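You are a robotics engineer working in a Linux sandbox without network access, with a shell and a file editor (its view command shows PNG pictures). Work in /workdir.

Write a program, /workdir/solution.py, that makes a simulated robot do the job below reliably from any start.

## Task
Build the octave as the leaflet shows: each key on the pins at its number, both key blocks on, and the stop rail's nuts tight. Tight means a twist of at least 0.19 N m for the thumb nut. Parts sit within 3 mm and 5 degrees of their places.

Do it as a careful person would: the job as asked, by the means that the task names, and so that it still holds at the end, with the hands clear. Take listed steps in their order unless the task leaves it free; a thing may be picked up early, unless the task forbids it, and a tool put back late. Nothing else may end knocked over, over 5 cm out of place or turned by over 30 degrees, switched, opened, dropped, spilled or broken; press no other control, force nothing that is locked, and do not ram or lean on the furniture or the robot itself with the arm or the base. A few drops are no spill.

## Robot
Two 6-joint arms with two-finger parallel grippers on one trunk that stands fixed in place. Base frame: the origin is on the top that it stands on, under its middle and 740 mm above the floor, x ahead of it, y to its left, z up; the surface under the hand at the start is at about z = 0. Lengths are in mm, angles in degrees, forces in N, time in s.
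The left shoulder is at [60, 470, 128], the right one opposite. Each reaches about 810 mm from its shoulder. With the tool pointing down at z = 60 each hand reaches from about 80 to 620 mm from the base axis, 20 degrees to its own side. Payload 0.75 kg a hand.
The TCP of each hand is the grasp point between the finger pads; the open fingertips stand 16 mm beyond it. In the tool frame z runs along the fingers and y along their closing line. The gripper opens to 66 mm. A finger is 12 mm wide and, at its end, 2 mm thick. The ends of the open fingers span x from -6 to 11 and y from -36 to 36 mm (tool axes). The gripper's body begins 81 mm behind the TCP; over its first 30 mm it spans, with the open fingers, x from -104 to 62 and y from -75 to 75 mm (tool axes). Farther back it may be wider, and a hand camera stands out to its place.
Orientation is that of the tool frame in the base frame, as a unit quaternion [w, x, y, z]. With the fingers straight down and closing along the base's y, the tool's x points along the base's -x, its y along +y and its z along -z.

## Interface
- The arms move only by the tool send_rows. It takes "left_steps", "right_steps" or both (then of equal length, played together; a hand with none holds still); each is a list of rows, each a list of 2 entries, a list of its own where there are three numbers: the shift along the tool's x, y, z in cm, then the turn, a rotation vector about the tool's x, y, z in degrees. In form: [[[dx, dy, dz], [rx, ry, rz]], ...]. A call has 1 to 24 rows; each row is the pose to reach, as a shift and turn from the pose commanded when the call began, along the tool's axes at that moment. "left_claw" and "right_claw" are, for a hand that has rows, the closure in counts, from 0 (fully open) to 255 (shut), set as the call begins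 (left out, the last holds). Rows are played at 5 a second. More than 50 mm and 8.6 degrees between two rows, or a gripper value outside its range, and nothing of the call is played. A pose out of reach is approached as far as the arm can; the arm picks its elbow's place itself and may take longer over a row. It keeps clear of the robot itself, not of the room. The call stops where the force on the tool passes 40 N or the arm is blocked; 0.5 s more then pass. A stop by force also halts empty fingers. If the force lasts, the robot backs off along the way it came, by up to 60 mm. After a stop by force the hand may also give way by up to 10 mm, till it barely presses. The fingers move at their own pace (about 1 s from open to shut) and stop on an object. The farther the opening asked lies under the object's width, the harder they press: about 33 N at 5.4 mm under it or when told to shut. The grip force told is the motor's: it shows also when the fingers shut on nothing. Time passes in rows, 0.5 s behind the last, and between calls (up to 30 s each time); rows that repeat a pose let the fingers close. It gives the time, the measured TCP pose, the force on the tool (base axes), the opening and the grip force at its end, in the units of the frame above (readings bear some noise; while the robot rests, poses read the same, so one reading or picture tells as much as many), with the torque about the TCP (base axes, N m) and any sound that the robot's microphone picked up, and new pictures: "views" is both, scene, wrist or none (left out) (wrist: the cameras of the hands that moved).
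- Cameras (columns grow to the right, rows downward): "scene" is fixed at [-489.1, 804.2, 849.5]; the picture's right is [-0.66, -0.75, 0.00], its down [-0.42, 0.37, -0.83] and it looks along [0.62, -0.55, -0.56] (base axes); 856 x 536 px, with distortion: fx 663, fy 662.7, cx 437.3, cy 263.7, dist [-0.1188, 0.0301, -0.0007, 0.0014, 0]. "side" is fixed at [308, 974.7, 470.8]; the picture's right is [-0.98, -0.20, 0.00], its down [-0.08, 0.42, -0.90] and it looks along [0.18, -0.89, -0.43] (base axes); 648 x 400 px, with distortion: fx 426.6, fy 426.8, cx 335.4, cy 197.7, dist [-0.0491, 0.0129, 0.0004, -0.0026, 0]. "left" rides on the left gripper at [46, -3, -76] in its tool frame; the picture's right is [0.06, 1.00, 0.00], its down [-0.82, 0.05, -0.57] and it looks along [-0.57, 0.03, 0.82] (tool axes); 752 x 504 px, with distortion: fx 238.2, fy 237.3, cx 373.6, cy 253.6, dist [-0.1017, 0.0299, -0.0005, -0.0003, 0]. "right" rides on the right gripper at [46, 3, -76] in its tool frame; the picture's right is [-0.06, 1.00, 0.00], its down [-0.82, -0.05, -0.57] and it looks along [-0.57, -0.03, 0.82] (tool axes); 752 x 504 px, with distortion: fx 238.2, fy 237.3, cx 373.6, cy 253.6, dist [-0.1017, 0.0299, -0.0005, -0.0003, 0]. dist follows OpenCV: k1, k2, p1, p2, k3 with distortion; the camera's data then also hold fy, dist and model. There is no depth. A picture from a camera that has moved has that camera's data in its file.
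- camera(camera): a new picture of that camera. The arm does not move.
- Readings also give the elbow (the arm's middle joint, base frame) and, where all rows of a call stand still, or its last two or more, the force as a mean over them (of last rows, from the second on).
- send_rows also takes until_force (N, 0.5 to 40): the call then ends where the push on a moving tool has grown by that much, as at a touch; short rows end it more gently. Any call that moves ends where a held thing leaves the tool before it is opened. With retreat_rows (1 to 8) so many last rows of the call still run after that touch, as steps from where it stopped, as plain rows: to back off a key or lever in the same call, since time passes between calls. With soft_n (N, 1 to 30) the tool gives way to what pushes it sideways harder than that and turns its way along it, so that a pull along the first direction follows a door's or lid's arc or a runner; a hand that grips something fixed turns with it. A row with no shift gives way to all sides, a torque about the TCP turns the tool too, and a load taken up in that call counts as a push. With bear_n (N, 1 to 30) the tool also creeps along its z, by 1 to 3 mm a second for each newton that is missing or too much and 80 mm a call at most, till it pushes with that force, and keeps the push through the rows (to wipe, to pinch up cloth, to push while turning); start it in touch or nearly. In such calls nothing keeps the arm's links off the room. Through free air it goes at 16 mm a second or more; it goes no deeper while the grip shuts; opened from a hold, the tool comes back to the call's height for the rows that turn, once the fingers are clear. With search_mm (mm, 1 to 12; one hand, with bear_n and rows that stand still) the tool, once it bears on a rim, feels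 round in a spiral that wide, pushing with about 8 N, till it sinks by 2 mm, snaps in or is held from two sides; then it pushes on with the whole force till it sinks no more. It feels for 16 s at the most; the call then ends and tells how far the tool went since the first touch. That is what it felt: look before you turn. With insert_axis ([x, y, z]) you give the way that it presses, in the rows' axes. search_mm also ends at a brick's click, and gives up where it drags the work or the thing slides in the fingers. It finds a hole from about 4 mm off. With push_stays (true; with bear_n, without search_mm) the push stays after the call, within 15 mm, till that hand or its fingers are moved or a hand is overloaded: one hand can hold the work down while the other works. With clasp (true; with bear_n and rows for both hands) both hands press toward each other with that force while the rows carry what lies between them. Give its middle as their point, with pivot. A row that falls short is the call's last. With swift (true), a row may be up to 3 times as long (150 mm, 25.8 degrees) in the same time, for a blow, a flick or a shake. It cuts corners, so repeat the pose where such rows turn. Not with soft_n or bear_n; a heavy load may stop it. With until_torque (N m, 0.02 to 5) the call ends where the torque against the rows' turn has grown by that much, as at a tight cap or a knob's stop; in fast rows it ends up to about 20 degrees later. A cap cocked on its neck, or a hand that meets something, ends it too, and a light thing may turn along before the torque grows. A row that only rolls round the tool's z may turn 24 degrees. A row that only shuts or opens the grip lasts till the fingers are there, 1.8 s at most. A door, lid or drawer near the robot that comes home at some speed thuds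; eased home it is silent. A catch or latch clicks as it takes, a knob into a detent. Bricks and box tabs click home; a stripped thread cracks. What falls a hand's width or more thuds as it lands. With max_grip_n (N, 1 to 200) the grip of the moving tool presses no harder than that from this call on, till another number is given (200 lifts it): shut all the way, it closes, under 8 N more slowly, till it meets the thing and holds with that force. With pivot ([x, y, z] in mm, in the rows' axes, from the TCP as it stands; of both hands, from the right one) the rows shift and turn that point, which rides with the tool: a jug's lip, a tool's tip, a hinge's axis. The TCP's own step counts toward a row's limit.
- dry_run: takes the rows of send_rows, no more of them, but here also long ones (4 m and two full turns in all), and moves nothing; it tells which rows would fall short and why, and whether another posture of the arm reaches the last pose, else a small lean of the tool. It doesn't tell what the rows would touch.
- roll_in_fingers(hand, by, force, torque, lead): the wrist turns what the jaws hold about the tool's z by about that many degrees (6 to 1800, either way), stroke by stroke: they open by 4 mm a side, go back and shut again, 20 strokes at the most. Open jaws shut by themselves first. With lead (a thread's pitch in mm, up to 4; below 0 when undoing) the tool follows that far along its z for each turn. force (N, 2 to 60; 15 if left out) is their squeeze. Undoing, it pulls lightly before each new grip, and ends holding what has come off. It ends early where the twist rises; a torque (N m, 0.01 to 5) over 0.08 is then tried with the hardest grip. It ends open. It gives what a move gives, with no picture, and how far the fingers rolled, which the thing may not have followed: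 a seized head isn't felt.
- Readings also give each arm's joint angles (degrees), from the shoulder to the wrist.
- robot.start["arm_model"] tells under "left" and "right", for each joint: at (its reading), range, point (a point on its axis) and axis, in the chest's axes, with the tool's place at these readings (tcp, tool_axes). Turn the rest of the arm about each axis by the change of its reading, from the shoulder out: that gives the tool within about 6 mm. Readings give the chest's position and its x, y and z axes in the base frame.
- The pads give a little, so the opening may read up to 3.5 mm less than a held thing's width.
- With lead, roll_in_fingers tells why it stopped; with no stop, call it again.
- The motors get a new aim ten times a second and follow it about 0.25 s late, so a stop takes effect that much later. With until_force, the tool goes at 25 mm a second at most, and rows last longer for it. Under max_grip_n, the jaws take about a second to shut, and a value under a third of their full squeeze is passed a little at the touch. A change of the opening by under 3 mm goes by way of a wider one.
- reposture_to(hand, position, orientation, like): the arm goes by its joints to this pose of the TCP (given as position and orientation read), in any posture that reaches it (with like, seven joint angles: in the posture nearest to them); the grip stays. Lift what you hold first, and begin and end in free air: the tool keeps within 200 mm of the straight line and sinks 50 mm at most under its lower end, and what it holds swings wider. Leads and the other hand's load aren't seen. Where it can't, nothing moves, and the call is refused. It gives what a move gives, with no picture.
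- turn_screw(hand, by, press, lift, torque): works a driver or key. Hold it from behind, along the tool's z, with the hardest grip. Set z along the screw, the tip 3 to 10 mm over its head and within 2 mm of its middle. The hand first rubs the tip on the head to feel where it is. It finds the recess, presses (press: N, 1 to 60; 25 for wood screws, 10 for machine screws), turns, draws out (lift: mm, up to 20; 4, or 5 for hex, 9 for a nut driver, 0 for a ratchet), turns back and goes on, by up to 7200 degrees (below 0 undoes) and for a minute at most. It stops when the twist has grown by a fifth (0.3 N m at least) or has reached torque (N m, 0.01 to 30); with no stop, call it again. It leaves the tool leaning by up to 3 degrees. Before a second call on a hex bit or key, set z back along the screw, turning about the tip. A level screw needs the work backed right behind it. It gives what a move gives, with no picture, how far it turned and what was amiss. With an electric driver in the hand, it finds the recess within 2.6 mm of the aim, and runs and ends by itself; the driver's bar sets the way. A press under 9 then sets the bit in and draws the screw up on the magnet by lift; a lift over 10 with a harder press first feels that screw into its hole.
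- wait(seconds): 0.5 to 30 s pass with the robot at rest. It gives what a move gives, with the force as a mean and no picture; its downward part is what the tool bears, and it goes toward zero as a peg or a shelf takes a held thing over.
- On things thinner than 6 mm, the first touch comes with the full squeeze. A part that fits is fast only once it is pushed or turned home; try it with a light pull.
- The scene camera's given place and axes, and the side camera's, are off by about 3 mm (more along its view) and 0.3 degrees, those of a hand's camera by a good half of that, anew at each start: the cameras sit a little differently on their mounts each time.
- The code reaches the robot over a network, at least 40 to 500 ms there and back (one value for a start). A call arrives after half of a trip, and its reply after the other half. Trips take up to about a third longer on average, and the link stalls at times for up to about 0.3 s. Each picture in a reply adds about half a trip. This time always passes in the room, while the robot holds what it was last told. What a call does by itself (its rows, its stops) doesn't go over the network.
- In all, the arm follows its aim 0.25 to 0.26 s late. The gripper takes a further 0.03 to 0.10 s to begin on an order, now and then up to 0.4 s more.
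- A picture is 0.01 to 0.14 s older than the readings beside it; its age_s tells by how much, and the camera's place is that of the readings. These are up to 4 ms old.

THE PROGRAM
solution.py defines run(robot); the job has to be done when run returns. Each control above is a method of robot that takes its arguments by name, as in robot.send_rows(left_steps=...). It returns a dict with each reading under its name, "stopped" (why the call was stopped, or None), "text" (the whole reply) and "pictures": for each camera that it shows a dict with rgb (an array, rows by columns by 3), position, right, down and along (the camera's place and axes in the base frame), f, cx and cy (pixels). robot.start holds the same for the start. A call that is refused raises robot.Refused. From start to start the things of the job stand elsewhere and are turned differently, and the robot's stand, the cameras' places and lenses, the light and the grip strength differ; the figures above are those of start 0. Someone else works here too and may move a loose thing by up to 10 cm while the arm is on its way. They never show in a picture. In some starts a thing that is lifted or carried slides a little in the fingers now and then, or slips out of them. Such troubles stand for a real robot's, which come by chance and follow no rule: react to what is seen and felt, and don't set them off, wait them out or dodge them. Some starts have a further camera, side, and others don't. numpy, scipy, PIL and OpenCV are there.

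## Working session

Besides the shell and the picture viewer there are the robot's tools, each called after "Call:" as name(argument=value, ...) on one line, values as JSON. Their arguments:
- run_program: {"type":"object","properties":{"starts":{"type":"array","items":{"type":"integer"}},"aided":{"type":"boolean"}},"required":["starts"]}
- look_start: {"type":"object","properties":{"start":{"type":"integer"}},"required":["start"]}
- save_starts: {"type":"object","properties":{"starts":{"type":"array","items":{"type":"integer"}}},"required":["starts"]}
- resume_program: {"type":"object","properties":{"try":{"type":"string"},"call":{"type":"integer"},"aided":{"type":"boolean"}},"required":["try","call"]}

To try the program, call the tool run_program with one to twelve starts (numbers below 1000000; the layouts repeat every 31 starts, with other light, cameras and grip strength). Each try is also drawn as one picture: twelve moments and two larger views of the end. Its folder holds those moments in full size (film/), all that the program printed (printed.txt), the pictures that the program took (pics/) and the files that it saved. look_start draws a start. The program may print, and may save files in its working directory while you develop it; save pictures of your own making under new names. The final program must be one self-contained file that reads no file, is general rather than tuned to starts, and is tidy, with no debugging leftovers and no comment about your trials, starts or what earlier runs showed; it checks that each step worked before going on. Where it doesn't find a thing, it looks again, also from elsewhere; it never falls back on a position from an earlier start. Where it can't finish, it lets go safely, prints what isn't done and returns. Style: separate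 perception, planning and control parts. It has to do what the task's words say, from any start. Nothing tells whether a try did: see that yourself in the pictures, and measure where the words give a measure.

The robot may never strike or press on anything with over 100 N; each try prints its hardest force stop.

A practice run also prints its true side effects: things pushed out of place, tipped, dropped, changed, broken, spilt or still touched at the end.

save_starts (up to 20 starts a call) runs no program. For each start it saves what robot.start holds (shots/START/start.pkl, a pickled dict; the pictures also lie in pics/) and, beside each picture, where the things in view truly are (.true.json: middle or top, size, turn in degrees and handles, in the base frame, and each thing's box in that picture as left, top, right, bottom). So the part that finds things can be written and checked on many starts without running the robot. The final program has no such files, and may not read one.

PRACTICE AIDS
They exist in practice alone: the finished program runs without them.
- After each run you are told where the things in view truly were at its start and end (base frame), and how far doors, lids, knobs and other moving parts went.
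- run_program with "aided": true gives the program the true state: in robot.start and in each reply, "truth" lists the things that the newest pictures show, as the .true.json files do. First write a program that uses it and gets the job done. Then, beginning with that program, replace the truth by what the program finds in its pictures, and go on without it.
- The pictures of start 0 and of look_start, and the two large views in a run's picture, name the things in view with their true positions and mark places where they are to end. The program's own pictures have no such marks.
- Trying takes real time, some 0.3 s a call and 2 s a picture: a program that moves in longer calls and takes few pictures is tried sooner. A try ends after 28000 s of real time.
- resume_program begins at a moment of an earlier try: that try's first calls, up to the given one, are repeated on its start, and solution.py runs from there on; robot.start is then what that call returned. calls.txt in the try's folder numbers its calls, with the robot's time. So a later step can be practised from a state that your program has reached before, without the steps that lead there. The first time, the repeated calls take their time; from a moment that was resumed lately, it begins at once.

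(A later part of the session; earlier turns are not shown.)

```bash
cd /workdir; cat src/46_scene.py src/45_fallen.py
```

```text
# ----------------------------------------------------------------------------
# Perception: what is known of the scene
# ----------------------------------------------------------------------------

NEARBY = (4, 4, 2, 0.4, 0.4, 1.5)
RESTING, SLANTING = (10, 10, 2, 0.5, 0.5, 5), (10, 10, 2, 4, 1.5, 5)
IN_HAND = (3, 0.7, 2, 1.2, 5, 0.8)
NUT_IN_HAND = (2, 0.7, 2, 0.2, 0.5, 0.1)


class Load:
    """A part in a hand: the grip that was planned, and the part's pose in the tool's axes."""

    def __init__(self, arm, part, grip, in_hand):
        self.arm, self.part, self.grip, self.in_hand = arm, part, grip, in_hand
        self.width = part.width_in(grip)
        self.share = 0.95

    def is_held(self):
        return self.arm.opening() > self.width - 5

    def tool_for(self, placement):
        return placement @ inv(self.in_hand)


class Scene:
    """The frame, the parts and the walls, kept up to date from pictures."""

    def __init__(self, shoulders, walls):
        self.parts = parts_in_order()
        self.frame = None
        self.assembly = FRAME
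        self.walls = walls
        self.robot = [Solid(prism_corners(20, 0, 55, 0, 900))]
        for x, y, _ in shoulders:
            self.robot += [Solid(prism_corners(x, y, radius, 0, top)) for radius, top in ((112, 20), (74, 82), (52, 175))]

    def loose(self):
        return [part for part in self.parts if part.seat is None]

    def missing(self):
        return [part for part in self.loose() if part.pose is None]

    def set_seat(self, part, seat):
        """Note that the part sits on the frame or, with None, that it does not."""
        part.seen_at(self.frame @ (part.seat if seat is None else seat))
        part.seat, part.pose = seat, None
        self.assembly = self.assembled()

    def assembled(self, but=None):
        """The frame with the parts that are on it, as one shape."""
        shape = Shape()
        shape.include(FRAME, np.eye(4))
        for part in self.parts:
            if part.seat is not None and part is not but:
                shape.include(part.shape, part.seat, 0.5 if part.number else 0.1)
        return shape

    def things(self, but=None):
        """The solids of the frame with all that is on it, and of the loose parts."""
        lying = [solid for part in self.loose() if part is not but and part.pose is not None
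                 for solid in part.shape.body(part.pose)]
        return self.assembly.body(self.frame) + lying

    def obstacles(self, but=None):
        return self.things(but) + placed(PINS, self.frame) + self.robot

    def surroundings(self):
        """The walls, and the room behind the frame that the leaflet stands in."""
        leaflet = [(x + 0.25 * z, y, z) for x in (182, 400) for y in (-270, 270) for z in (0, 320)]
        return [Solid(leaflet).placed(flat(*self.frame[:2, 3], 0)), *self.walls.solids()]

    def find_frame(self, picture, blockers=()):
        """Update the frame's pose; returns whether the picture shows it."""
        fit = fit_shape(self.assembly, [picture], self.frame, NEARBY, blockers=blockers, expected=levelled(self.frame))
        if not fit.good(60, 0.62):
            yaws = yaw_of(self.frame) + np.arange(-24, 25, 3.0)
            fit = search_frame(self.assembly, picture.behind(blockers), self.frame[:2, 3], 114, yaws, NEARBY)
        if fit.good(60, 0.62):
            self.frame = fit.pose
        return fit.good(60, 0.62)

    def refit(self, part, placement, pictures):
        """The best fit of a loose part near a pose."""
        slanting = np.abs(placement[2, :3]).max() < 0.999 and part.shape is not NUT
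        spread = SLANTING if slanting else STANDING if part.shape is BLOCK else RESTING
        level = level_axes(part, placement)
        things = self.things(but=part)
        for offsets, enough in (((0,), 0.93), ((0, -5, 5), 0.85), ((0, -5, 5, -11, 11), 0)):
            guesses = [placement @ level @ shift(x, y) @ inv(level) for x in offsets for y in offsets]
            fit = best_fit(part.shape_at(placement), pictures, guesses, spread, blockers=things, pivot=level)
            if fit.good(40, enough):
                break
        return fit

    def track(self, part, picture):
        """Refine the pose of a loose part from close by; returns whether it is about where it was."""
        fit = self.refit(part, part.pose, [picture])
        if part.shape is NUT and quarter_turns(part.pose) % 2 == 0:
            flipped = self.refit(part, part.pose @ FLIPPED, [picture])
            fit = flipped if flipped.share > fit.share + 0.04 else fit
        other = part.number and self.number_of(picture, fit.pose, KEYS) not in (None, part.number)
        enough = 0.55 if not stands_plainly(part.pose) else 0.7 if part.shape is BLOCK else 0.78
        found = fit.good(40, enough) and not other
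        if found:
            part.seen_at(fit.pose)
        return found

    def review(self, pictures):
        """Check the frame and the loose parts that lie under these pictures; what is gone is missing from now on."""
        def above(placement, radius):
            return [picture for picture in pictures if norm(picture.eye[:2] - placement[:2, 3]) < radius]
        for picture in above(self.frame, 220):
            if self.find_frame(picture):
                break
        for part in self.loose():
            if part.pose is not None and above(part.pose, 180):
                fit = self.refit(part, part.pose, above(part.pose, 180))
                if fit.good(40, 0.8):
                    part.seen_at(fit.pose)
                elif fit.seen >= 40 and fit.share < 0.6:
                    part.pose = None

    def find_fallen(self, part, pictures):
        """Look for a part that may lie on its side or on top of other things."""
        things = self.things() + self.robot
        pictures = [picture.behind(self.robot) for picture in pictures]

        def ignore(spot):
            far = min(norm(picture.eye[:2] - spot[:2]) for picture in pictures) > 260
            return far or any(solid.depth(np.array(spot)) > -4 for solid in things)

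        def has_room(placement):
            core = apply(placement, np.linspace(-0.8, 0.8, 25)[:, None] * (part.length / 2, 0, 0) + part.middle)
            return part.corners(placement)[:, 2].min() > -6 and all(solid.depth(core).max() < 0 for solid in things)
        finder = {BLOCK: fallen_block_fits, RAIL: toppled_rail_fits, NUT: fallen_nut_fits}.get(part.shape, fallen_key_fits)
        fits = [fit_anyhow(part, pictures, fit.pose, reaches=(2.5, 1.5), blockers=things) for fit in finder(pictures, part, ignore)]
        fits = [fit for fit in fits if fit.good(90 if part.shape is NUT else 200, 0.6) and has_room(fit.pose)]
        if fits:
            part.seen_at(max(fits, key=long_share).pose)

    def find_seated(self, part, pictures):
        """The pose of a part that was let go on its seat, or None if the pictures do not show it there."""
        self.find_frame(pictures[-1])
        pictures[-1].frame = self.frame
        pictures = [picture.moved(self.frame @ inv(picture.frame)) for picture in pictures]
        others = self.assembled(but=part).body(self.frame)
        guesses = [self.frame @ shift(z=height) @ part.seat for height in (0, 3, 6, 10)]
        spread = (0.6, 0.6, 4, 0.1, 0.1, 0.1) if part.shape is NUT else (1, 1, 4, 1, 2, 1)
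        fit = best_fit(part.shape, pictures, guesses, spread, blockers=others)
        return fit.pose if fit.good(25, 0.55) else None

    def in_place(self, part, placement):
        if placement is None:
            return False
        error = to_twist(inv(self.frame @ part.seat) @ placement)
        corners = np.concatenate([solid.corners for solid in part.shape.solids])
        return norm(error[:3]) < 2.8 and norm(apply(from_twist(error), corners) - corners, axis=1).max() < 4.5

    def track_load(self, load, picture):
        """Update how the part lies in the hand; returns whether it was seen there."""
        pivot = shift(*apply(inv(load.in_hand), (2.5, 0, 16)))
        before = picture.tool @ load.in_hand
        spread = NUT_IN_HAND if load.part.shape is NUT else IN_HAND
        fit = fit_shape(load.part.shape, [picture], before, spread, (4, 2.5, 1.5), pivot=pivot)
        for slides, drops, pitches in (((0, -4, 4), (0, -4), (0,)), ((0, -6, 6), (0, -3, -7), (0, -5, 5, -10, 10, -16, 16))):
            if fit.good(25, load.share - 0.06):
                break
            guesses = [before @ pivot @ shift(x, 0, z) @ turn("y", pitch) @ inv(pivot)
                       for x in slides for z in drops for pitch in (pitches[:1] if load.part.shape is NUT else pitches)]
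            other = best_fit(load.part.shape, [picture], guesses, spread, pivot=pivot)
            fit = other if other.good(25, fit.share + 0.04) else fit
        if fit.good(25, 0.55):
            load.in_hand, load.share = inv(picture.tool) @ fit.pose, fit.share
        return fit.good(25, 0.55)

    def discover(self, picture):
        """Look in the picture for the parts that are missing. Returns what needs a closer look:
        the shapes and poses of blocks, and of keys whose number could not be read."""
        wanted = {part.shape for part in self.missing()}
        hints = []
        for fit, kind in find_keys(picture, self._taken) if wanted - {BLOCK, RAIL, NUT} else ():
            if not self.name_key(picture, fit.pose, kind):
                hints.append((KEY_SHAPES[kind[0]], fit.pose))
        for shape, finder in ((RAIL, find_rails), (NUT, find_nuts), (BLOCK, find_blocks)):
            for fit in finder(picture.behind(self.things() + self.robot), self._taken) if shape in wanted else ():
                if shape is BLOCK:
                    hints.append((shape, fit.pose))
                else:
                    self.assign(shape, fit.pose)
        self.walls.measure(picture)
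        return hints

    def assign(self, shape, placement):
        """Take the thing that lies there for a missing part of that shape, by its side if there are two."""
        side = "left" if placement[1, 3] > self.frame[1, 3] else "right"
        wanted = [part for part in self.missing() if part.shape is shape]
        if wanted and not self._taken(placement[:3, 3]):
            max(wanted, key=lambda part: part.side == side).seen_at(placement)

    def name_key(self, picture, placement, kind):
        """Take the key that lies there for the one whose number it bears; returns whether that was legible."""
        number = self.number_of(picture, placement, kind)
        if number and self.parts[number - 1].seat is None:
            self.parts[number - 1].seen_at(placement)
        return number is not None

    def examine(self, shape, placement, pictures):
        """Settle from closer pictures what a hint is; returns whether they were enough for that."""
        if shape is not BLOCK:
            keys = find_keys(pictures[-1], lambda spot: norm(spot[:2] - placement[:2, 3]) > 40)
            return any([self.name_key(pictures[-1], fit.pose, kind) for fit, kind in keys])
        outline = block_silhouette(pictures[0].behind(self.things()), placement)[0]
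        guesses = [placement, *(outline @ shift(y=y) for y in (0, -7, 7))]
        best, other = either_way(BLOCK, pictures, guesses, self.things())
        sure = best.good(80, 0.7) and end_share(best) > max(0.62, end_share(other) + 0.25 / len(pictures))
        if sure:
            self.assign(BLOCK, best.pose)
        return sure or best.share < 0.45

    @staticmethod
    def number_of(picture, key, kind):
        """The number printed on a key, if the picture shows it beyond doubt."""
        matches, worth = read_label(picture, key)
        second, best = sorted(kind, key=lambda number: matches[number - 1])[-2:]
        clear = worth > 0.25 and matches[best - 1] > max(0.8, matches[second - 1] + 0.025)
        return best if clear else None

    def on_frame(self, point):
        return (np.abs(apply(inv(self.frame), point)[:2]) < (180, 132)).all()

    def _taken(self, spot):
        """Whether something known, or the leaflet, stands at this spot, or it is off the table."""
        point = np.array([spot[0], spot[1], 6.0])
        beyond = point[0] > self.walls.back + 30 or point[1] < self.walls.right - 60
        solids = self.things() + self.robot + self.surroundings()[:1]
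        return beyond or self.on_frame(point) or any(solid.depth(point) > -5 for solid in solids)


# ----------------------------------------------------------------------------
# Perception: parts that have fallen, and may lie on their side or on top of other things
# ----------------------------------------------------------------------------


def round_spots(picture, radii):
    """Spots that are darker than a ring of one of these radii round them, as points 13 mm over the table."""
    colours, valid, points = near_view(picture, 13.0, 1.0, 1.2 * picture.eye[2])
    red = np.log(cv2.GaussianBlur(colours[..., 0], (0, 0), 1.2).clip(0) + 15)
    rings = [[np.roll(red, np.round(radius * np.array([np.cos(a), np.sin(a)])).astype(int), (0, 1))
              for a in np.arange(8) * np.pi / 4] for radius in radii]
    depth = cv2.GaussianBlur(np.max(np.min(rings, 1), 0) - red, (0, 0), 1.0)
    peaks = valid & (depth > 0.12) & (depth >= cv2.dilate(depth, np.ones((9, 9))))
    return points[peaks][np.argsort(-depth[peaks])[:40]]


def spots_in_space(pictures, finder, height, ignore):
    """Where the spots that two of the pictures show lie in space; then those of one picture, at the given height."""
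    heights = np.r_[height, np.arange(4.0, 104.0, 1.5)]
    rays = []
    for picture in pictures:
        sights = finder(picture) - picture.eye
        rays.append(picture.eye + sights * ((heights[:, None] - picture.eye[2]) / sights[:, 2])[..., None])
    found = []
    for first, second in combinations(rays, 2):
        misses = norm(first[:, :, None] - second[:, None], axis=3)
        found += [(first[misses[:, i, j].argmin(), i] + second[misses[:, i, j].argmin(), j]) / 2
                  for i, j in np.argwhere(misses.min(0) < 1.8)]
    chosen = []
    for spot in chain(found, *(ray[0] for ray in rays)):
        if all(norm(spot - other) > 5 for other in chosen) and not ignore(spot):
            chosen.append(spot)
    return chosen


def tilted_guesses(pictures, key, spot, anchor, roll, yaws):
    """Poses that put this point of a key on the spot, each with how well the pictures' edges bear it out."""
    guesses = []
    for pitch in range(-15, 16, 3):
        tilted = shift(z=spot[2]) @ turn("y", pitch) @ turn("x", roll) @ shift(*np.negative(anchor))
        if key.corners(tilted)[:, 2].min() > -9:
            shape = Shape()
            shape.include(key.shape_at(tilted), tilted)
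            places = np.c_[np.broadcast_to(spot[:2], (len(yaws), 2)), yaws]
            rating, coverage = np.transpose([rate_places(shape, picture, places, 2, 70) for picture in pictures], (1, 0, 2))
            merit = ((rating * coverage).sum(0) + 0.1) / (coverage.sum(0) + 0.4)
            guesses.append((merit.max(), flat(*places[merit.argmax()]) @ tilted))
    return guesses


def level_axes(part, placement):
    """Level axes through a placed part's middle, as a pose on the part."""
    return inv(placement) @ pose(levelled(placement)[:3, :3], apply(placement, part.middle))


def fit_anyhow(part, pictures, guess, **options):
    """Fit a part that may lie at any slant."""
    spread = {NUT: (5, 5, 5, 2, 2, 15), RAIL: (8, 8, 0.5, 1, 1, 4)}.get(part.shape, (8, 8, 8, 20, 4, 4))
    fit = fit_shape(part.shape_at(guess), pictures, guess, spread, pivot=level_axes(part, guess), **options)
    if quarter_turns(fit.pose) != quarter_turns(guess):
        fit = fit_shape(part.shape_at(fit.pose), pictures, fit.pose, spread, pivot=level_axes(part, fit.pose), **options)
    return fit


def fallen_key_fits(pictures, key, ignore):
    """Fits of the key to what shows its lead weight, or its balance hole from above or below."""
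    yaws = np.arange(0, 360, 1.5)
    guesses = []
    for spot in spots_in_space(pictures, partial(round_spots, radii=(8, 10.5)), 13.0, ignore):
        for sign in (1, -1):
            guesses += tilted_guesses(pictures, key, spot, (LEAD_X, 6.3 * sign, LEAD_Z), 90 * sign, yaws)
    for finder, z, roll in ((mortise_spots, BUTTON_TOP, 0), (partial(round_spots, radii=(4.5,)), 0, 180)):
        for spot in spots_in_space(pictures, finder, BUTTON_TOP, ignore):
            guesses += tilted_guesses(pictures, key, spot, (balance_pin_x(key.number), 0, z), roll, yaws)
    best = [guess for _, guess in sorted(guesses, key=lambda pair: -pair[0])[:8]]
    rolled = [key.rolled(guess, roll) for guess in best[:4] for roll in (-30, 30)]
    return [fit_anyhow(key, pictures, guess) for guess in best + rolled]


def fallen_nut_fits(pictures, nut, ignore):
    """Fits of the nut, either way up, to what shows its hole, and on its rim to brass on the mat."""
    guesses = []
    for spot in spots_in_space(pictures, partial(round_spots, radii=(4.5, 6, 7.5)), NUT_HEIGHT, ignore):
        guesses += [shift(*spot - NUT_HEIGHT * UP) @ way for way in (np.eye(4), FLIPPED)]
    for place in distinct_places(pictures, NUT_HEIGHT, 22, 22, brass_colour, ignore):
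        guesses += [place @ turn("z", yaw) @ nut.resting(90) for yaw in range(0, 360, 30)]
    fits = [fit_anyhow(nut, pictures, guess, reaches=(4, 2.5, 1.5)) for guess in guesses]
    return [fit for fit in fits if is_brass(pictures, fit.pose)]


def is_brass(pictures, nut):
    points = apply(nut, prism_corners(0, 0, 8.5, NUT_HEIGHT - RIM_HEIGHT, NUT_HEIGHT))
    colours = np.concatenate([picture.colours(points)[picture.shows(points)] for picture in pictures]).clip(0) + 10
    return len(colours) > 8 and np.median(colours[:, 0] / colours[:, 2]) > 1.6


def distinct_places(pictures, *bar):
    """The places of bars that the pictures show, those nearest to the middle of their views first."""
    places = []
    for place in chain(*(bar_places(picture, *bar, 2) for picture in pictures)):
        if all(norm(place[:2, 3] - other[:2, 3]) > 10 for other in places):
            places.append(place)
    middle = np.mean([picture.eye[:2] for picture in pictures], axis=0)
    return sorted(places, key=lambda place: norm(place[:2, 3] - middle))[:4]


def fallen_block_fits(pictures, block, ignore):
    """Fits of the block, on each of its long faces, to a dark thing that lies on the mat, on keys or against them."""
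    def fits_at(places, reaches):
        middles = [place @ TURNED if abs(wrapped(yaw_of(place) - yaw_of(block.lost_at))) > 90 else place for place in places]
        return [fit_anyhow(block, pictures, middle @ turn("x", 90 * quarter) @ shift(*-block.middle), reaches=reaches)
                for middle in middles for quarter in range(4)]
    best = None
    for top, pitches in ((44, (0,)), (58, (-13, 13)), (70, (0,)), (104, (0,))):
        places = [shift(z=top - 22) @ place @ turn("y", pitch)
                  for place in distinct_places(pictures, top, 142, 44, block_colour, ignore) for pitch in pitches]
        fits = [fit for fit in [best, *fits_at(places, (12, 8, 5, 3, 2, 1.5))] if fit and fit.seen > 150]
        best = max(fits, key=long_share, default=None)
        if best and long_share(best) > 0.75:
            break
    if best is None:
        return []
    middle = best.pose @ shift(*block.middle) @ turn("x", -90 * quarter_turns(best.pose))
    return fits_at([middle @ shift(x) for x in (0, -5, 5)], (5, 3, 2, 1.5))


def toppled_rail_fits(pictures, rail, ignore):
    """Fits of the rail to what lies on the mat, on any of its long faces."""
    places = [levelled(either_way(RAIL, pictures, [place])[0].pose)
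              for place in distinct_places(pictures, RAIL_HEIGHT, 240, 14, rail_colour, ignore)]
    return [fit_anyhow(rail, pictures, place @ rail.resting(roll_by_felt(pictures, place))) for place in places]
```

```bash
cd /workdir; cat src/48_plan.py
```

```text
# ----------------------------------------------------------------------------
# Planning: grips, places to set a part down, and ways through the air
# ----------------------------------------------------------------------------

SAFE_HEIGHT = 100.0
PICK_HOVER = 30.0
LEAST_EASE = 4.0
PICK_CLEARANCE, RELEASE_CLEARANCE = 14.0, 6.0


class Plan:
    """One move of a part by one arm, from its source to a seat on the frame or else to a free spot,
    to which it is carried or slid."""

    def __init__(self, cost, arm, source, grip, seat=None, spot=None, slide=False):
        self.cost, self.arm, self.source, self.grip = cost, arm, source, grip
        self.seat, self.spot, self.slide = seat, spot, slide


def hand_solids(tool, opening):
    return finger_shape(round(opening)).body(tool) + placed(HAND_BODY, tool)


def crowding(tool, opening, obstacles):
    """A cost that grows as the fingers or the hand's body come near other things."""
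    fingers = finger_shape(round(opening)).body(tool)
    body = gap(placed(HAND_BODY, tool), [TABLE, *obstacles], 20.0)
    sunk = min(0.0, *(solid.low[2] for solid in fingers))
    return 0.1 * (5 - gap(fingers, obstacles, 5.0)) ** 2 + 0.02 * (20 - body) ** 2 + sunk ** 2


def hovering(placement, grip):
    """The tool's pose from which it goes straight to this grip on a placed part."""
    tool = placement @ grip
    way = UP - tool[2, 1] * tool[:3, 1] if is_plain(grip) else -tool[:3, 2]
    return shift(*PICK_HOVER * unit(way)) @ tool


def strain(arm, part, tool, lift):
    """A cost for a pose near the arm's limits or like one from which the part got nowhere;
    infinite if the arm has no room for corrections there."""
    ease = arm.ease(tool, lift)
    if ease <= LEAST_EASE:
        return np.inf
    likeness = sum(np.exp(-norm(to_twist(inv(tool) @ other) / (60, 60, 60, 25, 25, 25)) ** 2) for other in part.dead_ends)
    return 0.04 * max(0.0, 10 - ease) ** 2 + 0.015 * max(0.0, 46 - arm.kinematics.base_gap(tool)) ** 2 + 4 * likeness


def over_seat(part, seat, height):
    """The part's pose in the frame at a height over its seat. Low down, a key's front is
    dipped, so that it is on its front pin too before the fingers let go."""
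    if not part.number or height > 20:
        return shift(z=height) @ seat
    dip = np.clip(np.degrees((height - 3.5) / 155), 0, 2.5)
    return shift(z=height) @ seat @ shift(balance_pin_x(part.number)) @ turn("y", -dip) @ shift(-balance_pin_x(part.number))


def release_height(scene, part, seat, grip):
    """How low over its seat the part can be brought before the opened fingers touch its neighbours."""
    neighbours = scene.assembly.solids + PINS
    fingers = finger_shape(round(part.width + RELEASE_CLEARANCE))
    for height in np.arange(0.0, 20.0):
        if gap(fingers.body(over_seat(part, seat, height) @ grip), neighbours, 1.0) >= 1.0:
            return height
    return 20.0


def stages(scene, part, seat, grip):
    """The heights over its seat at which the part is checked while it is lowered; at the last it is let go."""
    if part.shape is NUT:
        return [THREAD_START - 0.5]
    lowest = release_height(scene, part, seat, grip)
    return [part.entry - 8, lowest] if lowest < part.entry - 10 else [lowest]


def seeking_way(part, seat, top, bottom):
    """Poses in the frame that lead slowly down while swaying about, so that the part finds its pins."""
    sway = np.array([1.5, 1.3, 0.35 if part.shape is not NUT else 0.0])
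    heights = np.linspace(top, bottom, 44)
    return [over_seat(part, seat, height) @ flat(*(sway * np.sin(np.array([0.9, 1.27, 0.55]) * step)))
            for step, height in enumerate(heights)]


def pick_options(scene, arm, part, placement, grips):
    """The ways in which the arm can take the part lying so, the plainest grips first:
    the grip's own cost, the whole cost, the part's pose as it is gripped, and the grip."""
    obstacles = scene.obstacles(but=part) + scene.surroundings()
    for cost, grip in grips:
        for source in (placement @ turned for turned in part.turns):
            tool = source @ grip
            extra = strain(arm, part, tool, PICK_HOVER) if tool[2, 2] < -0.6 and abs(tool[2, 1]) < 0.7 else np.inf
            if extra < np.inf:
                yield cost, cost + extra + crowding(tool, part.width_in(grip) + PICK_CLEARANCE, obstacles), source, grip


def cheaper(cost, plan):
    return cost < (plan.cost if plan else np.inf)


def plan_seating(scene, arm, part, placement):
    """The best way for this arm to bring the part lying so to its seat, or None."""
    best = None
    for least, cost, source, grip in pick_options(scene, arm, part, placement, part.grips):
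        if not cheaper(least, best):
            break
        for seat in part.seats if cheaper(cost, best) else ():
            total = cost + strain(arm, part, scene.frame @ seat @ grip, part.entry + 10)
            total += seating_cost(scene, part, seat, grip) if cheaper(total, best) else 0.0
            if cheaper(total, best):
                best = Plan(total, arm, source, grip, seat=seat)
    return best


def seating_cost(scene, part, seat, grip):
    if part.shape is NUT:
        return (1 + unit(seat[:2, 3]) @ seat[:2, 0]) / 2
    highest = 11.0 if part.number else 6.0
    height = release_height(scene, part, seat, grip)
    body = gap(placed(HAND_BODY, seat @ grip), scene.assembly.solids + PINS, 12.0)
    return 0.1 * height + max(0.0, height - highest) + 0.05 * (12 - body) ** 2


def free_spots(scene, part, yaws, near):
    """Poses on the table where the part would lie clear of everything, the nearest first."""
    obstacles = scene.obstacles(but=part) + scene.surroundings()
    spots = [flat(x, y, yaw) for x in range(150, 661, 30) for y in range(-540, 601, 30) for yaw in yaws]
    for spot in sorted(spots, key=lambda spot: norm(spot[:2, 3] - near)):
        if not scene.on_frame(spot[:3, 3]) and gap(part.shape.body(spot), obstacles, 25.0) >= 25.0:
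            yield spot


def stopovers(scene, part, taker):
    """Where the part can be laid down for the arm that is to seat it. For a nut, the top of a
    key block may be the only such place that both hands reach."""
    seat = scene.frame @ part.seats[0]
    near = (260, scene.frame[1, 3] + taker.outward * (170 if part.shape is NUT else 260))
    yaws = range(0, 360, 45) if part.shape is NUT else [yaw_of(seat) + yaw for yaw in (0, 180, 90)]
    spots = list(islice(free_spots(scene, part, yaws, near), 80))
    for block in scene.parts if part.shape is NUT else ():
        if block.shape is BLOCK and block.seat is not None:
            spots += [scene.frame @ block.seat @ flat(10, 0, yaw, BLOCK_HEIGHT) for yaw in yaws]
    return spots


def plan_fetch(scene, arms, part):
    """The best way to bring the part to a spot from which it can be seated, or None."""
    seat = scene.frame @ part.seats[0]
    if part.shape is NUT:
        taker = min(arms, key=lambda arm: norm(arm.kinematics.shoulder - seat[:3, 3]))
    else:
        taker = next(arm for arm in arms if arm.side == part.side)
    options = {}
    for arm in arms:
        for _, cost, source, grip in pick_options(scene, arm, part, part.pose, part.fetch_grips):
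            key = (arm, id(grip)) if part.shape is NUT else len(options)
            if key not in options or cost < options[key].cost:
                options[key] = Plan(cost, arm, source, grip)
    obstacles = scene.obstacles(but=part) + scene.surroundings()
    best = None
    for rank, spot in enumerate(stopovers(scene, part, taker)):
        for option in sorted(options.values(), key=lambda option: option.cost):
            cost, tool = option.cost + 0.02 * rank, spot @ option.grip
            if not cheaper(cost, best):
                break
            cost += strain(option.arm, part, tool, PICK_HOVER)
            cost += crowding(tool, part.width_in(option.grip) + PICK_CLEARANCE, obstacles) if cheaper(cost, best) else 0.0
            onward = plan_seating(scene, taker, part, spot) if cheaper(cost, best) else None
            if onward and onward.cost < 10:
                best = Plan(cost, option.arm, option.source, option.grip, spot=spot)
    return best


def plan_slide(scene, arms, part):
    """The best way to draw the part by its end over the table to a spot from which it can be seated, or None."""
    obstacles = scene.obstacles(but=part) + scene.surroundings()
    room = min(8.0, gap(part.shape.body(part.pose), obstacles, 8.0) - 0.5)
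    options = [Plan(cost, arm, source, grip) for arm in arms
               for _, cost, source, grip in pick_options(scene, arm, part, part.pose, part.slide_grips)]
    best = None
    for step in sorted(product(range(-180, 181, 30), repeat=2), key=norm):
        for option in sorted(options, key=lambda option: option.cost)[:6]:
            cost, spot = option.cost + norm(step) / 60, shift(*step) @ option.source
            way = [shift(*np.multiply(step, share)) @ option.source for share in np.linspace(0.1, 1, 10)]
            cost += strain(option.arm, part, spot @ option.grip, PICK_HOVER) if cheaper(cost, best) else 0.0
            if cheaper(cost, best) and all(gap(part.shape.body(place), obstacles, room) >= room for place in way):
                cost += max(crowding(place @ option.grip, part.width, obstacles) for place in way)
                onward = plan_seating(scene, option.arm, part, spot)
                if onward and cheaper(cost + onward.cost, best):
                    best = Plan(cost + onward.cost, option.arm, option.source, option.grip, spot=spot, slide=True)
    return best


def turnings(scene, arms, part, placement, quarters):
    """The best ways to take the part lying so and to roll it till it would settle by one of these
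    quarter turns from upright. Their spots are round the origin."""
    rolls = [(slant / 30 + (0, 4, 5, 4)[quarter], part.resting(90 * quarter + sign * slant)) for quarter in quarters
             for slant in part.slants[quarter % 2] for sign in ((1, -1) if slant else (1,))]
    plans, endings = [], {}
    for arm in arms:
        for _, cost, source, grip in pick_options(scene, arm, part, placement, part.righting_grips):
            cost += (np.degrees(np.arcsin((source @ grip)[2, 1])) / 12) ** 2
            if id(grip) not in endings:
                opening = part.width_in(grip) + RELEASE_CLEARANCE
                endings[id(grip)] = sorted(((extra + crowding(held @ grip, opening, []), held) for extra, held in rolls
                                            if (held @ grip)[2, 2] < -0.45), key=lambda pair: pair[0])[:2]
            plans += [Plan(cost + extra, arm, source, grip, spot=held) for extra, held in endings[id(grip)]]
    return sorted(plans, key=lambda plan: plan.cost)


def onward_cost(scene, arms, part, placement):
    """A cost for what remains to be done with a part that has been laid down so."""
    if quarter_turns(placement):
        plans = turnings(scene, arms, part, placement, (0,) if quarter_turns(placement) % 2 else (1, 3))
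        return plans[0].cost if plans else np.inf
    plans = (plan_seating(scene, arm, part, placement) for arm in arms)
    return 0.0 if any(plan and plan.cost < 10 for plan in plans) else 2.0


def plan_righting(scene, arms, part):
    """The best way to set a toppled part on its foot or, as a step toward that, on its flank or in the open; or None."""
    options = [plan for quarters in ((0,), (1, 3), (2,)) for plan in turnings(scene, arms, part, part.pose, quarters)[:6]]
    options.sort(key=lambda option: option.cost)
    obstacles = scene.obstacles(but=part) + scene.surroundings()
    yaws = yaw_of(part.pose) + np.array([0, 30, -30, 90, -90, 180])
    best, tried = None, []
    for spot in islice(free_spots(scene, part, yaws, part.pose[:2, 3]), 900):
        far = norm(spot[:2, 3] - part.pose[:2, 3]) / 80 + abs(wrapped(yaw_of(spot) - yaws[0])) / 90
        for option in takewhile(lambda option: cheaper(option.cost + far + 1, best), options):
            held, opening = spot @ option.spot, part.width_in(option.grip) + RELEASE_CLEARANCE
            cost = option.cost + far + strain(option.arm, part, held @ option.grip, SAFE_HEIGHT)
            if cheaper(cost + 1, best):
                cost += crowding(held @ option.grip, opening, obstacles) - crowding(held @ option.grip, opening, [])
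            if cheaper(cost + 1, best):
                lying = part.settled(held)
                onward = next((known for other, known in tried if norm(to_twist(inv(other) @ lying)) < 45), None)
                if onward is None:
                    onward = onward_cost(scene, arms, part, lying)
                    tried.append((lying, onward))
                if cheaper(cost + onward, best):
                    best = Plan(cost + onward, option.arm, option.source, option.grip, spot=held)
        if best and len(tried) > 15:
            break
    return best


def plan_move(scene, arms, part):
    """Straight to the seat if that goes well, else by way of a better spot."""
    if quarter_turns(part.pose):
        return plan_righting(scene, arms, part)
    plans = [plan_seating(scene, arm, part, part.pose) for arm in arms]
    best = min(filter(None, plans), key=lambda plan: plan.cost + 2 * (plan.arm.side != part.side), default=None)
    for planner in (plan_fetch, plan_slide) if stands_plainly(part.pose) else (plan_fetch,):
        if best is None or best.cost >= 10:
            plan = planner(scene, arms, part)
            best = plan if plan and cheaper(plan.cost + 3, best) else best
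    return best


def plan_way(scene, arm, goal, load=None):
    """Poses that lead the hand to the goal: up, across over everything on the table, and down.
    Wide turns are made where there is room for them."""
    carried = hand_solids(np.eye(4), arm.opening()) + (load.part.shape.body(load.in_hand) if load else [])
    tall = scene.surroundings() + scene.robot

    def raised(tool):
        lowest = min(solid.low[2] for solid in placed(carried, tool))
        return arm.within_reach(shift(z=max(0.0, SAFE_HEIGHT - lowest)) @ tool)

    def in_the_open(tool, turned=0.0, x=310):
        level = turn("z", turned) @ tool
        return raised(pose(level[:3, :3], (x, arm.outward * 290, tool[2, 3])))

    first, last = raised(arm.tool()), raised(goal)
    detours = [[]] + [[in_the_open(tool, 0, x)] for x in (310, 410) for tool in (first, last)]
    detours += [[in_the_open(first, a), in_the_open(last, b)] for a in (0, -35, 35) for b in (0, -35, 35)]
    best, least = None, np.inf
    for detour in detours:
        way = [first, *detour, last, goal]
        route = arm.route(way, 220.0)
        if route is not None:
            squeeze = sum(25 - gap(placed(carried, arm.kinematics.forward(joints)), tall, 25.0) for joints in route)
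            if squeeze + len(route) < least:
                best, least = way, squeeze + len(route)
            if squeeze < 1:
                break
    if best is None:
        raise OutOfReach(f"the {arm.side} hand has no way to {goal[:3, 3].round()}")
    return best


def viewpoints(arm, near=None):
    """Hand poses that show the table on the arm's side; those round a given place come first."""
    outer = 580 if arm.side == "left" else -arm.walls.right - 115
    views = [(430, 170, -90, 0), (430, 320, -90, 0), (430, 460, -90, 0), (570, 440, 0, 0), (280, 460, 0, 10),
             (310, 430, -90, 0), (600, 330, -60, -10), (260, 300, -90, 0), (200, 290, 0, 15), (500, 460, -45, 0),
             (330, 400, -135, 0), (250, 120, -90, 0), (450, 245, -90, 0), (450, 390, -90, 0),
             (500, outer, 0, 5), (300, outer, 0, 10)]
    poses = [hand_pose(x, arm.outward * y, 200, arm.outward * yaw, lean) for x, y, yaw, lean in views]
    return poses if near is None else sorted(poses, key=lambda view: norm(view[:2, 3] - near[:2, 3]))


def overviews(arm, part):
    """Hand poses that look from above across a part where it was lost, and along the way that it had come."""
    end, start = (apply(placement, part.middle)[:2] for placement in (part.lost_at, part.last_seen))
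    places = [end + aside * levelled(part.lost_at)[:2, 1] for aside in (-70, 0, 70)]
    for back in (70, 140, 210):
        place = end + back * unit(start - end)
        if back < norm(start - end) + 50 and all(norm(place - other) > 40 for other in places):
            places.append(place)
    rows = [[hand_pose(*place, 200, yaw_of(part.lost_at) + yaw) @ shift(20) for place in places] for yaw in (90, -90)]
    return max(rows, key=lambda views: sum(arm.ease(view) for view in views))


def close_views(scene, arm, shape, placement):
    """Hand poses that show a key's number from above, or a block's profile from its sides."""
    if shape is BLOCK:
        target, distance = apply(placement, (0, 0, 30)), 105
        attitudes = [(yaw + side, lean) for yaw, lean in ((0, -30), (0, -15), (35, -25), (-35, -25), (0, 0), (60, -20), (-60, -20))
                     for side in (90, -90)]
    else:
        target, distance = apply(placement, (35, 0, STICK_TOP)), 110
        attitudes = [(yaw, lean) for lean in (0, -20, 20) for yaw in (90, -90, 0, 180)]
    obstacles = scene.obstacles() + scene.surroundings()
    for yaw, lean in attitudes:
        view = hand_pose(*target, yaw_of(placement) + yaw, lean) @ shift(z=-distance)
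        near = arm.within_reach(view)
        if norm(near[:3, 3] - view[:3, 3]) < 40 and crowding(near, FULL_OPENING, obstacles) < 0.1 and arm.ease(shift(z=-5) @ near) > LEAST_EASE:
            yield near


def inspection_views(scene, arm, part):
    """Hand poses that show a part on the frame from the front and from the arm's side."""
    middle = scene.frame @ shift(-60, np.clip(part.seat[1, 3], -60, 60))
    return [middle @ hand_pose(-40, 0, 150, 0, -15), middle @ hand_pose(0, arm.outward * 70, 160, arm.outward * -60, -10)]


def calibration_views(arm):
    """Hand poses in the frame's axes that show it from many sides."""
    views = [(-70, 30, 200, 0, 0), (-110, 0, 135, -35, -15), (-20, 70, 135, 30, 5), (-40, 60, 150, -85, 0),
             (-10, 60, 135, -165, 15), (-60, 20, 120, -100, -20)]
    return [hand_pose(x, arm.outward * y, z, arm.outward * yaw, lean) for x, y, z, yaw, lean in views]
```

```bash
cd /workdir; cat src/50_arm.py src/40_calibrate.py; ps aux | grep p7 | head
```

```text
# ----------------------------------------------------------------------------
# Control: one arm
# ----------------------------------------------------------------------------

JOINTS = [0, 1, 3, 4, 5, 6]
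STRETCH_LIMIT = 594.0
FULL_OPENING, FULL_GRIP = 66.0, 200.0
WALL_CLEARANCE = 60.0

# The robot keeps these points of the hand (tool axes) away from the cylinders (radius, top) of the arm's base.
HAND_POINTS = np.array([(x, sign * y, z) for sign in (1, -1) for x, y, z in (
    (0, 28, -9), (13, 42, -55), (-13, 42, -55), (37, 0, -92), (-87, 11, -116), (1, 63, -93), (0, 35, -200))])
BASE_CYLINDERS = np.array([(107.0, 88.0), (30.0, 169.0)])
BASE_CLEARANCE = 17.0


class Trouble(Exception):
    """A step did not work."""


class OutOfReach(Trouble):
    """The arm does not get to a pose."""


class Kinematics:
    """The chain of joints, angles in degrees."""

    def __init__(self, model, chest):
        self.home = np.array(model["at"])[JOINTS]
        self.limits = np.array(model["range"])[JOINTS]
        self.points = np.array(model["point"])[JOINTS] + chest
        self.axes = unit(np.array(model["axis"])[JOINTS])
        self.home_tool = pose(nearest_rotation(np.array(model["tool_axes"]).T), np.array(model["tcp"]) + chest)
        self.shoulder = self.points[1]
        self.wrist = apply(inv(self.home_tool), self.points[4])

    def chain(self, joints):
        """The tool's pose, and each joint's axis and a point on it."""
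        link, axes, points = np.eye(4), [], []
        for axis, point, angle in zip(self.axes, self.points, np.radians(joints - self.home)):
            axes.append(link[:3, :3] @ axis)
            points.append(apply(link, point))
            rotation = rotation_of(axis * angle)
            link = link @ pose(rotation, point - rotation @ point)
        return link @ self.home_tool, np.array(axes), np.array(points)

    def forward(self, joints):
        return self.chain(joints)[0]

    def inverse(self, goal, joints):
        """The joint angles for the goal that are near the given ones, or None."""
        for _ in range(40):
            tool, axes, points = self.chain(joints)
            error = np.r_[(goal[:3, 3] - tool[:3, 3]) / 200, rotation_vector(goal @ inv(tool))]
            if norm(error) < 1e-6:
                return joints
            slopes = np.r_[np.cross(axes, tool[:3, 3] - points).T / 200, axes.T]
            step = np.degrees(np.linalg.solve(slopes.T @ slopes + 1e-6 * np.eye(6), slopes.T @ error))
            joints = joints + step * min(1.0, 20 / np.abs(step).max())
        return None

    def solve(self, goal):
        """The joint angles for the goal with the elbow up and the wrist not flipped, or None."""
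        def heading(point):
            return np.degrees(np.arctan2(*(point - self.shoulder)[1::-1]))
        swing = wrapped(heading(apply(goal, self.wrist)) - heading(self.points[4]))
        joints = np.array([self.home[0] + swing * np.sign(self.axes[0, 2]), 10, 80, 0, 90, 0])
        tool, axes, _ = self.chain(joints)
        joints[5] = rotation_vector(goal @ inv(tool)) @ axes[5] * 180 / np.pi
        joints = self.inverse(goal, joints)
        return None if joints is None else wrapped(joints)

    def stretch(self, tool):
        return norm(apply(tool, self.wrist) - self.shoulder)

    def upper_arm(self, joints):
        """The elbow, and the bend of the upper arm that stands out behind it."""
        _, axes, points = self.chain(joints)
        reach = points[2] - points[1]
        return np.array([points[2], points[2] - 0.04 * reach - 0.19 * np.cross(axes[1], reach)])

    def base_gap(self, tool):
        """How far the hand is from the arm's own base."""
        points = apply(tool, HAND_POINTS)
        place = np.c_[norm(points[:, :2] - self.shoulder[:2], axis=1), points[:, 2]]
        beyond = place[:, None] - BASE_CYLINDERS
        return (norm(beyond.clip(0), axis=2) + beyond.max(2).clip(None, 0)).min()

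    def gravity(self, joints):
        """Roughly the torque of the arm's weight about each joint, in N m."""
        tool, axes, points = self.chain(joints)
        weights = ((1, (points[1] + points[2]) / 2, 8.0), (2, (points[2] + points[4]) / 2, 9.0),
                   (5, (points[4] + tool[:3, 3]) / 2, 8.0))
        return np.array([sum(force * np.cross(centre - points[j], -UP) @ axes[j]
                             for link, centre, force in weights if link >= j) for j in range(6)]) / 1000


class Friction:
    """By how many degrees each joint's command has to lead it: a sag under the arm's weight,
    and half a dead band in the direction of travel. Both are learnt from the moves."""

    def __init__(self):
        self.values = np.array([[0, 0, 0.16, 0], [-0.07, -0.175, 0.45, 0.1], [0.08, -0.13, 0.21, 0.065],
                                [0, -0.2, 0.12, 0], [0.03, -0.2, 0.22, 0], [0, 0, 0.17, 0]])
        self.doubt = np.array([np.diag(np.square([0.15, 0.05, 0.15, 0.05])) for _ in range(6)])

    @staticmethod
    def _terms(gravity, direction):
        return np.c_[np.ones(6), gravity, direction, direction * np.abs(gravity)]

    def lead(self, gravity, direction):
        return (self._terms(gravity, direction) * self.values).sum(1)

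    def learn(self, gravity, direction, shortfall):
        terms = self._terms(gravity, direction)
        for j in np.flatnonzero(np.abs(direction) > 0.9):
            self.doubt[j] += np.diag(np.square([0.02, 0.002, 0.01, 0.002]))
            gain = self.doubt[j] @ terms[j] / (terms[j] @ self.doubt[j] @ terms[j] + 0.12 ** 2)
            self.values[j] += gain * np.clip(shortfall[j], -0.6, 0.6)
            self.doubt[j] -= np.outer(gain, terms[j] @ self.doubt[j])


class Arm:
    """Moves one hand to true poses. The joint readings are off by constant offsets."""

    def __init__(self, link, side, walls):
        start = link.robot.start
        self.link, self.side, self.walls = link, side, walls
        self.kinematics = Kinematics(start["arm_model"][side], np.array(start["chest position"]))
        self.friction = Friction()
        self.offsets = np.zeros(6)
        self.given_mount = inv(self.read_pose()) @ camera_pose(start["pictures"][side])
        self.mount = self.given_mount
        self.aim = None
        self.base_clearance = BASE_CLEARANCE
        self.outward = 1 if side == "left" else -1

    def reading(self, name):
        return self.link.readings[f"{self.side}_{name}"]

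    def read_pose(self):
        w, x, y, z = self.reading("orientation")
        return pose(Rotation.from_quat([x, y, z, w]).as_matrix(), self.reading("position"))

    def read_joints(self):
        rough = np.array(self.reading("joint angles"))[JOINTS]
        exact = self.kinematics.inverse(self.read_pose(), rough)
        return rough if exact is None or np.abs(exact - rough).max() > 1 else exact

    def tool(self):
        return self.kinematics.forward(self.read_joints() + self.offsets)

    def opening(self):
        return self.reading("grip_width")

    def look(self):
        data = self.link.picture(self.side)
        return self.picture_from(data, self.read_joints(), self.opening())

    def picture_from(self, data, joints, opening):
        tool = self.kinematics.forward(joints + self.offsets)
        picture = Picture(data, tool @ self.mount, finger_shape(round(opening)).body(tool))
        picture.tool, picture.source = tool, (data, joints, opening)
        return picture

    def route(self, goals, speed, joints=None):
        """Joint angles, one set a row, along straight lines through the goals; None if out of reach."""
        joints = self.read_joints() + self.offsets if joints is None else joints
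        rows = [joints]
        for goal in goals:
            legs = (self._leg(rows[-1], goal, speed, way) for way in (0, 1))
            leg = next((leg for leg in legs if leg), None)
            if leg is None:
                return None
            rows += leg
        return np.array(rows)

    def _leg(self, joints, goal, speed, long_way):
        start = self.kinematics.forward(joints)
        heading = wrapped(yaw_of(goal[:, [1]]) - yaw_of(start[:, [1]]))
        heading -= 360 * np.sign(heading) * long_way
        rest = rotation_vector(inv(turn("z", heading) @ start) @ goal)
        travel = goal[:3, 3] - start[:3, 3]
        count = max(norm(travel) / (0.2 * speed), (abs(heading) + np.degrees(norm(rest))) / min(6.5, 0.06 * speed))
        ramp = 3 if count > 3 and speed > 80 else 1
        pace = np.convolve(np.ones(max(1, int(np.ceil(count)))), np.ones(ramp))
        rows, least = [], min(1.5, self.slack(joints) - 0.5)
        for part in np.cumsum(pace) / pace.sum():
            rotation = (turn("z", heading * part) @ start)[:3, :3] @ rotation_of(rest * part)
            joints = self.kinematics.inverse(pose(rotation, start[:3, 3] + travel * part), joints)
            if joints is None or self.slack(joints) < least:
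                return None
            rows.append(joints)
        return rows

    def slack(self, joints):
        """How far the joints stay from their limits, elbow and wrist from being straight, and the arm
        from the wall and from its own base; 3 mm count as a degree."""
        read = joints - self.offsets
        low, high = self.kinematics.limits.T
        return min(*(read - low), *(high - read), read[2] - 12, read[4] - 10, self._room(joints) / 3)

    def _room(self, joints):
        wall = self.kinematics.upper_arm(joints)[:, 1].min() - self.walls.right - WALL_CLEARANCE
        base = self.kinematics.base_gap(self.kinematics.forward(joints - self.offsets)) - self.base_clearance
        return min(wall, base)

    def ease(self, goal, lift=0.0):
        """The least slack at the goal and so far above it; 0 if the hand does not get there."""
        lifted = shift(z=lift) @ goal
        low = self.kinematics.solve(goal) if self.kinematics.stretch(lifted) <= STRETCH_LIMIT else None
        high = None if low is None else self.kinematics.inverse(lifted, low)
        return 0.0 if high is None else min(self.slack(low), self.slack(high) + 1)

    def within_reach(self, goal):
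        """The goal, moved level toward the shoulder or away from it as far as needed to be within reach."""
        out = apply(goal, self.kinematics.wrist) - self.kinematics.shoulder
        excess = norm(out[:2]) - np.sqrt((STRETCH_LIMIT - 2) ** 2 - out[2] ** 2)
        if excess > 0:
            return shift(*(-excess * unit(out[:2]))) @ goal
        for push in range(0, 300, 10):
            moved = shift(*(push * unit(out[:2]))) @ goal
            joints = self.kinematics.solve(moved)
            if joints is not None and self._room(joints) > 18:
                return moved
        return goal

    def move(self, *goals, speed=160.0, opening=None, contact=False, settle=True, **options):
        """Go through the goals. With settle, the joints are left at rest in the middle of their
        dead bands, where they do not creep. With contact, the hand may be held back."""
        self.resume()
        route = self.route(goals, speed)
        if route is None:
            raise OutOfReach(f"the {self.side} hand cannot reach {goals[-1][:3, 3].round()}")
        direction = np.clip(np.diff(route, axis=0) * len(route) / 0.1, -1, 1)
        gravity = [self.kinematics.gravity(joints) for joints in route]
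        plan = [(0, 0.9 * direction[0])] + [(i + 1, way) for i, way in enumerate(direction)]
        plan += [plan[-1]] * 2 + [(len(route) - 1, np.zeros(6))] if settle else []
        rows = [route[i] - self.offsets + self.friction.lead(gravity[i], way) for i, way in plan]
        stopped = self.play([self.kinematics.forward(joints) for joints in rows], opening, **options)
        if settle and not (contact or stopped):
            self.friction.learn(gravity[-1], direction[-1], route[-1] - self.offsets - self.read_joints())
        if stopped and ("out of reach" in stopped or "robot's body" in stopped):
            raise OutOfReach(stopped)
        if stopped and not contact:
            raise Trouble(f"the {self.side} hand was stopped: {stopped}")
        return stopped

    def play(self, aims, opening=None, **options):
        """Send commanded poses as rows; returns why the robot stopped, if it did."""
        if opening is not None:
            options[f"{self.side}_claw"] = int(np.clip(round(255 * (1 - opening / FULL_OPENING)), 0, 255))
        aims = self._within_row_limits(aims)
        for first in range(0, len(aims), 24):
            chunk = aims[first:first + 24]
            stopped = self._send([to_twist(inv(self.aim) @ aim) for aim in chunk], options)
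            if stopped:
                return stopped
        return None

    def _send(self, twists, options):
        rows = [[(twist[:3] / 10).tolist(), twist[3:].tolist()] for twist in twists]
        reply = self.link.call("send_rows", **{f"{self.side}_steps": rows}, **options)
        stopped = reply["stopped"] or next((name for name in reply if "out of reach" in name), None)
        if stopped and "robot's body" in reply["text"]:
            self.base_clearance += 5
        self.aim = None if stopped else self.aim @ from_twist(twists[-1])
        return stopped

    def _within_row_limits(self, aims):
        rows = [self.aim]
        for aim in aims:
            last = rows[-1]
            step = to_twist(inv(last) @ aim)
            count = int(max(norm(step[:3]) / 48, norm(step[3:]) / 8.2)) + 1
            rows += [last @ from_twist(step * (i + 1) / count) for i in range(count)]
        return rows[1:]

    def resume(self):
        """If the commanded pose is not known, command the one at which the arm stands."""
        if self.aim is not None:
            return
        joints = self.read_joints()
        aim = self.kinematics.forward(joints + self.friction.lead(self.kinematics.gravity(joints), np.zeros(6)))
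        x, y, z, w = Rotation.from_matrix(aim[:3, :3]).as_quat()
        self.link.call("reposture_to", hand=self.side, position=aim[:3, 3].tolist(), orientation=[w, x, y, z],
                       like=self.reading("joint angles"))
        self.aim = aim

    def grip(self, opening, force=FULL_GRIP):
        self.resume()
        self.play([self.aim] * 4, opening, max_grip_n=force)
        return self.opening()

    def wrist(self):
        """The wrist's roll; it grows as the hand turns clockwise, seen from behind."""
        return self.read_joints()[5] * np.sign(self.kinematics.axes[5] @ self.kinematics.home_tool[:3, 2])

    def roll(self, degrees, step=22.0, **options):
        """Turn the hand about its own axis; returns whether that ended at the torque given as until_torque."""
        self.resume()
        count = int(abs(degrees) / step) + 1
        stopped = self._send([np.eye(6)[5] * degrees * min(1.0, (i + 1) / count) for i in range(count + 2)], options)
        if stopped and "torque" not in stopped:
            raise Trouble(f"the {self.side} hand was stopped: {stopped}")
        return bool(stopped)


class Link:
    """The connection to the robot; it keeps the latest readings."""

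    def __init__(self, robot):
        self.robot = robot
        self.readings = robot.start

    def call(self, name, **arguments):
        try:
            self.readings = getattr(self.robot, name)(**arguments)
        except self.robot.Refused as refusal:
            raise Trouble(f"{name} was refused: {refusal}") from refusal
        return self.readings

    def picture(self, camera):
        return self.robot.camera(camera=camera)["pictures"][camera]


def camera_pose(data):
    return pose(nearest_rotation(np.c_[data["right"], data["down"], data["along"]]), data["position"])


# ----------------------------------------------------------------------------
# Perception: the frame, and the arms' errors as seen against it
# ----------------------------------------------------------------------------


def search_frame(shape, picture, near, radius, yaws, spread):
    """The best fit of the frame within the radius round a place."""
    places = best_places(shape, [picture], grid_around(near[0], near[1], yaws, radius, 6.0), 4, 6)
    fits = [fit_shape(shape, [picture], place, spread, (10, 7, 5, 3, 2, 1.5)) for place in places]
    return max(fits, key=lambda fit: fit.share * min(fit.seen, 150))


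def fit_fingers(picture):
    """The camera's pose on the tool as the fingers show it, as a fit of the tool's pose."""
    bare = Picture(picture.source[0], picture.camera)
    return fit_shape(finger_shape(picture.source[2]), [bare], picture.tool, (3, 3, 3, 0.5, 0.5, 0.5),
                     (9, 6, 4, 2, 1.5), pivot=shift(46, 0, -76), own_body=False)


class Sighting:
    """The frame as one picture of one hand showed it."""

    def __init__(self, arm, picture, fit):
        self.arm = arm
        self.joints = picture.source[1]
        self.frame_in_camera = inv(picture.camera) @ fit.pose
        fingers = fit_fingers(picture)
        self.mount = inv(fingers.pose) @ picture.camera if fingers.good(40, 0.6) else None


def calibrate(arms, sightings, frame):
    """Set the arms' joint offsets and camera mounts so that all sightings agree on one level frame.
    Returns its pose and each sighting's misfit in mm."""
    def unpack(values):
        own = {arm: values[3 + 12 * i:15 + 12 * i] for i, arm in enumerate(arms)}
        return flat(*values[:3]), {arm: (v[:6], arm.given_mount @ from_twist(v[6:])) for arm, v in own.items()}

    def misfits(values):
        frame, settings = unpack(values)
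        rows = []
        for sighting in sightings:
            offsets, mount = settings[sighting.arm]
            camera = sighting.arm.kinematics.forward(sighting.joints + offsets) @ mount
            rows.append(to_twist(inv(camera) @ frame @ inv(sighting.frame_in_camera)))
        return np.array(rows) / (0.4, 0.4, 0.4, 0.1, 0.1, 0.1)

    def residuals(values):
        settings = unpack(values)[1]
        rows = [misfits(values).ravel(), values[3:] / np.tile([1.5, 1, 1, 4, 2, 4, 2, 2, 2, 0.3, 0.3, 0.3], len(arms))]
        for sighting in sightings:
            if sighting.mount is not None:
                tip = (inv(sighting.mount) - inv(settings[sighting.arm][1])) @ (2.5, 0, 16, 1)
                rows.append(tip[:3] / (0.3, 0.6, 1.0))
        return np.concatenate(rows)

    first = np.r_[frame[:2, 3], yaw_of(frame), np.zeros(12 * len(arms))]
    rough = least_squares(residuals, first).x
    values = least_squares(residuals, rough, loss="cauchy", f_scale=2.0).x
    frame, settings = unpack(values)
    for arm, (offsets, mount) in settings.items():
        arm.offsets, arm.mount = offsets, mount
    return frame, 0.4 * np.sqrt((misfits(values) ** 2).mean(1))


agent     9392  0.0  0.0   7696  3272 ?        S    21:12   0:00 timeout 300 python3 p7.py n 0 1 4
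agent     9511  0.0  0.0   4320  2700 ?        S    21:13   0:00 grep p7
```

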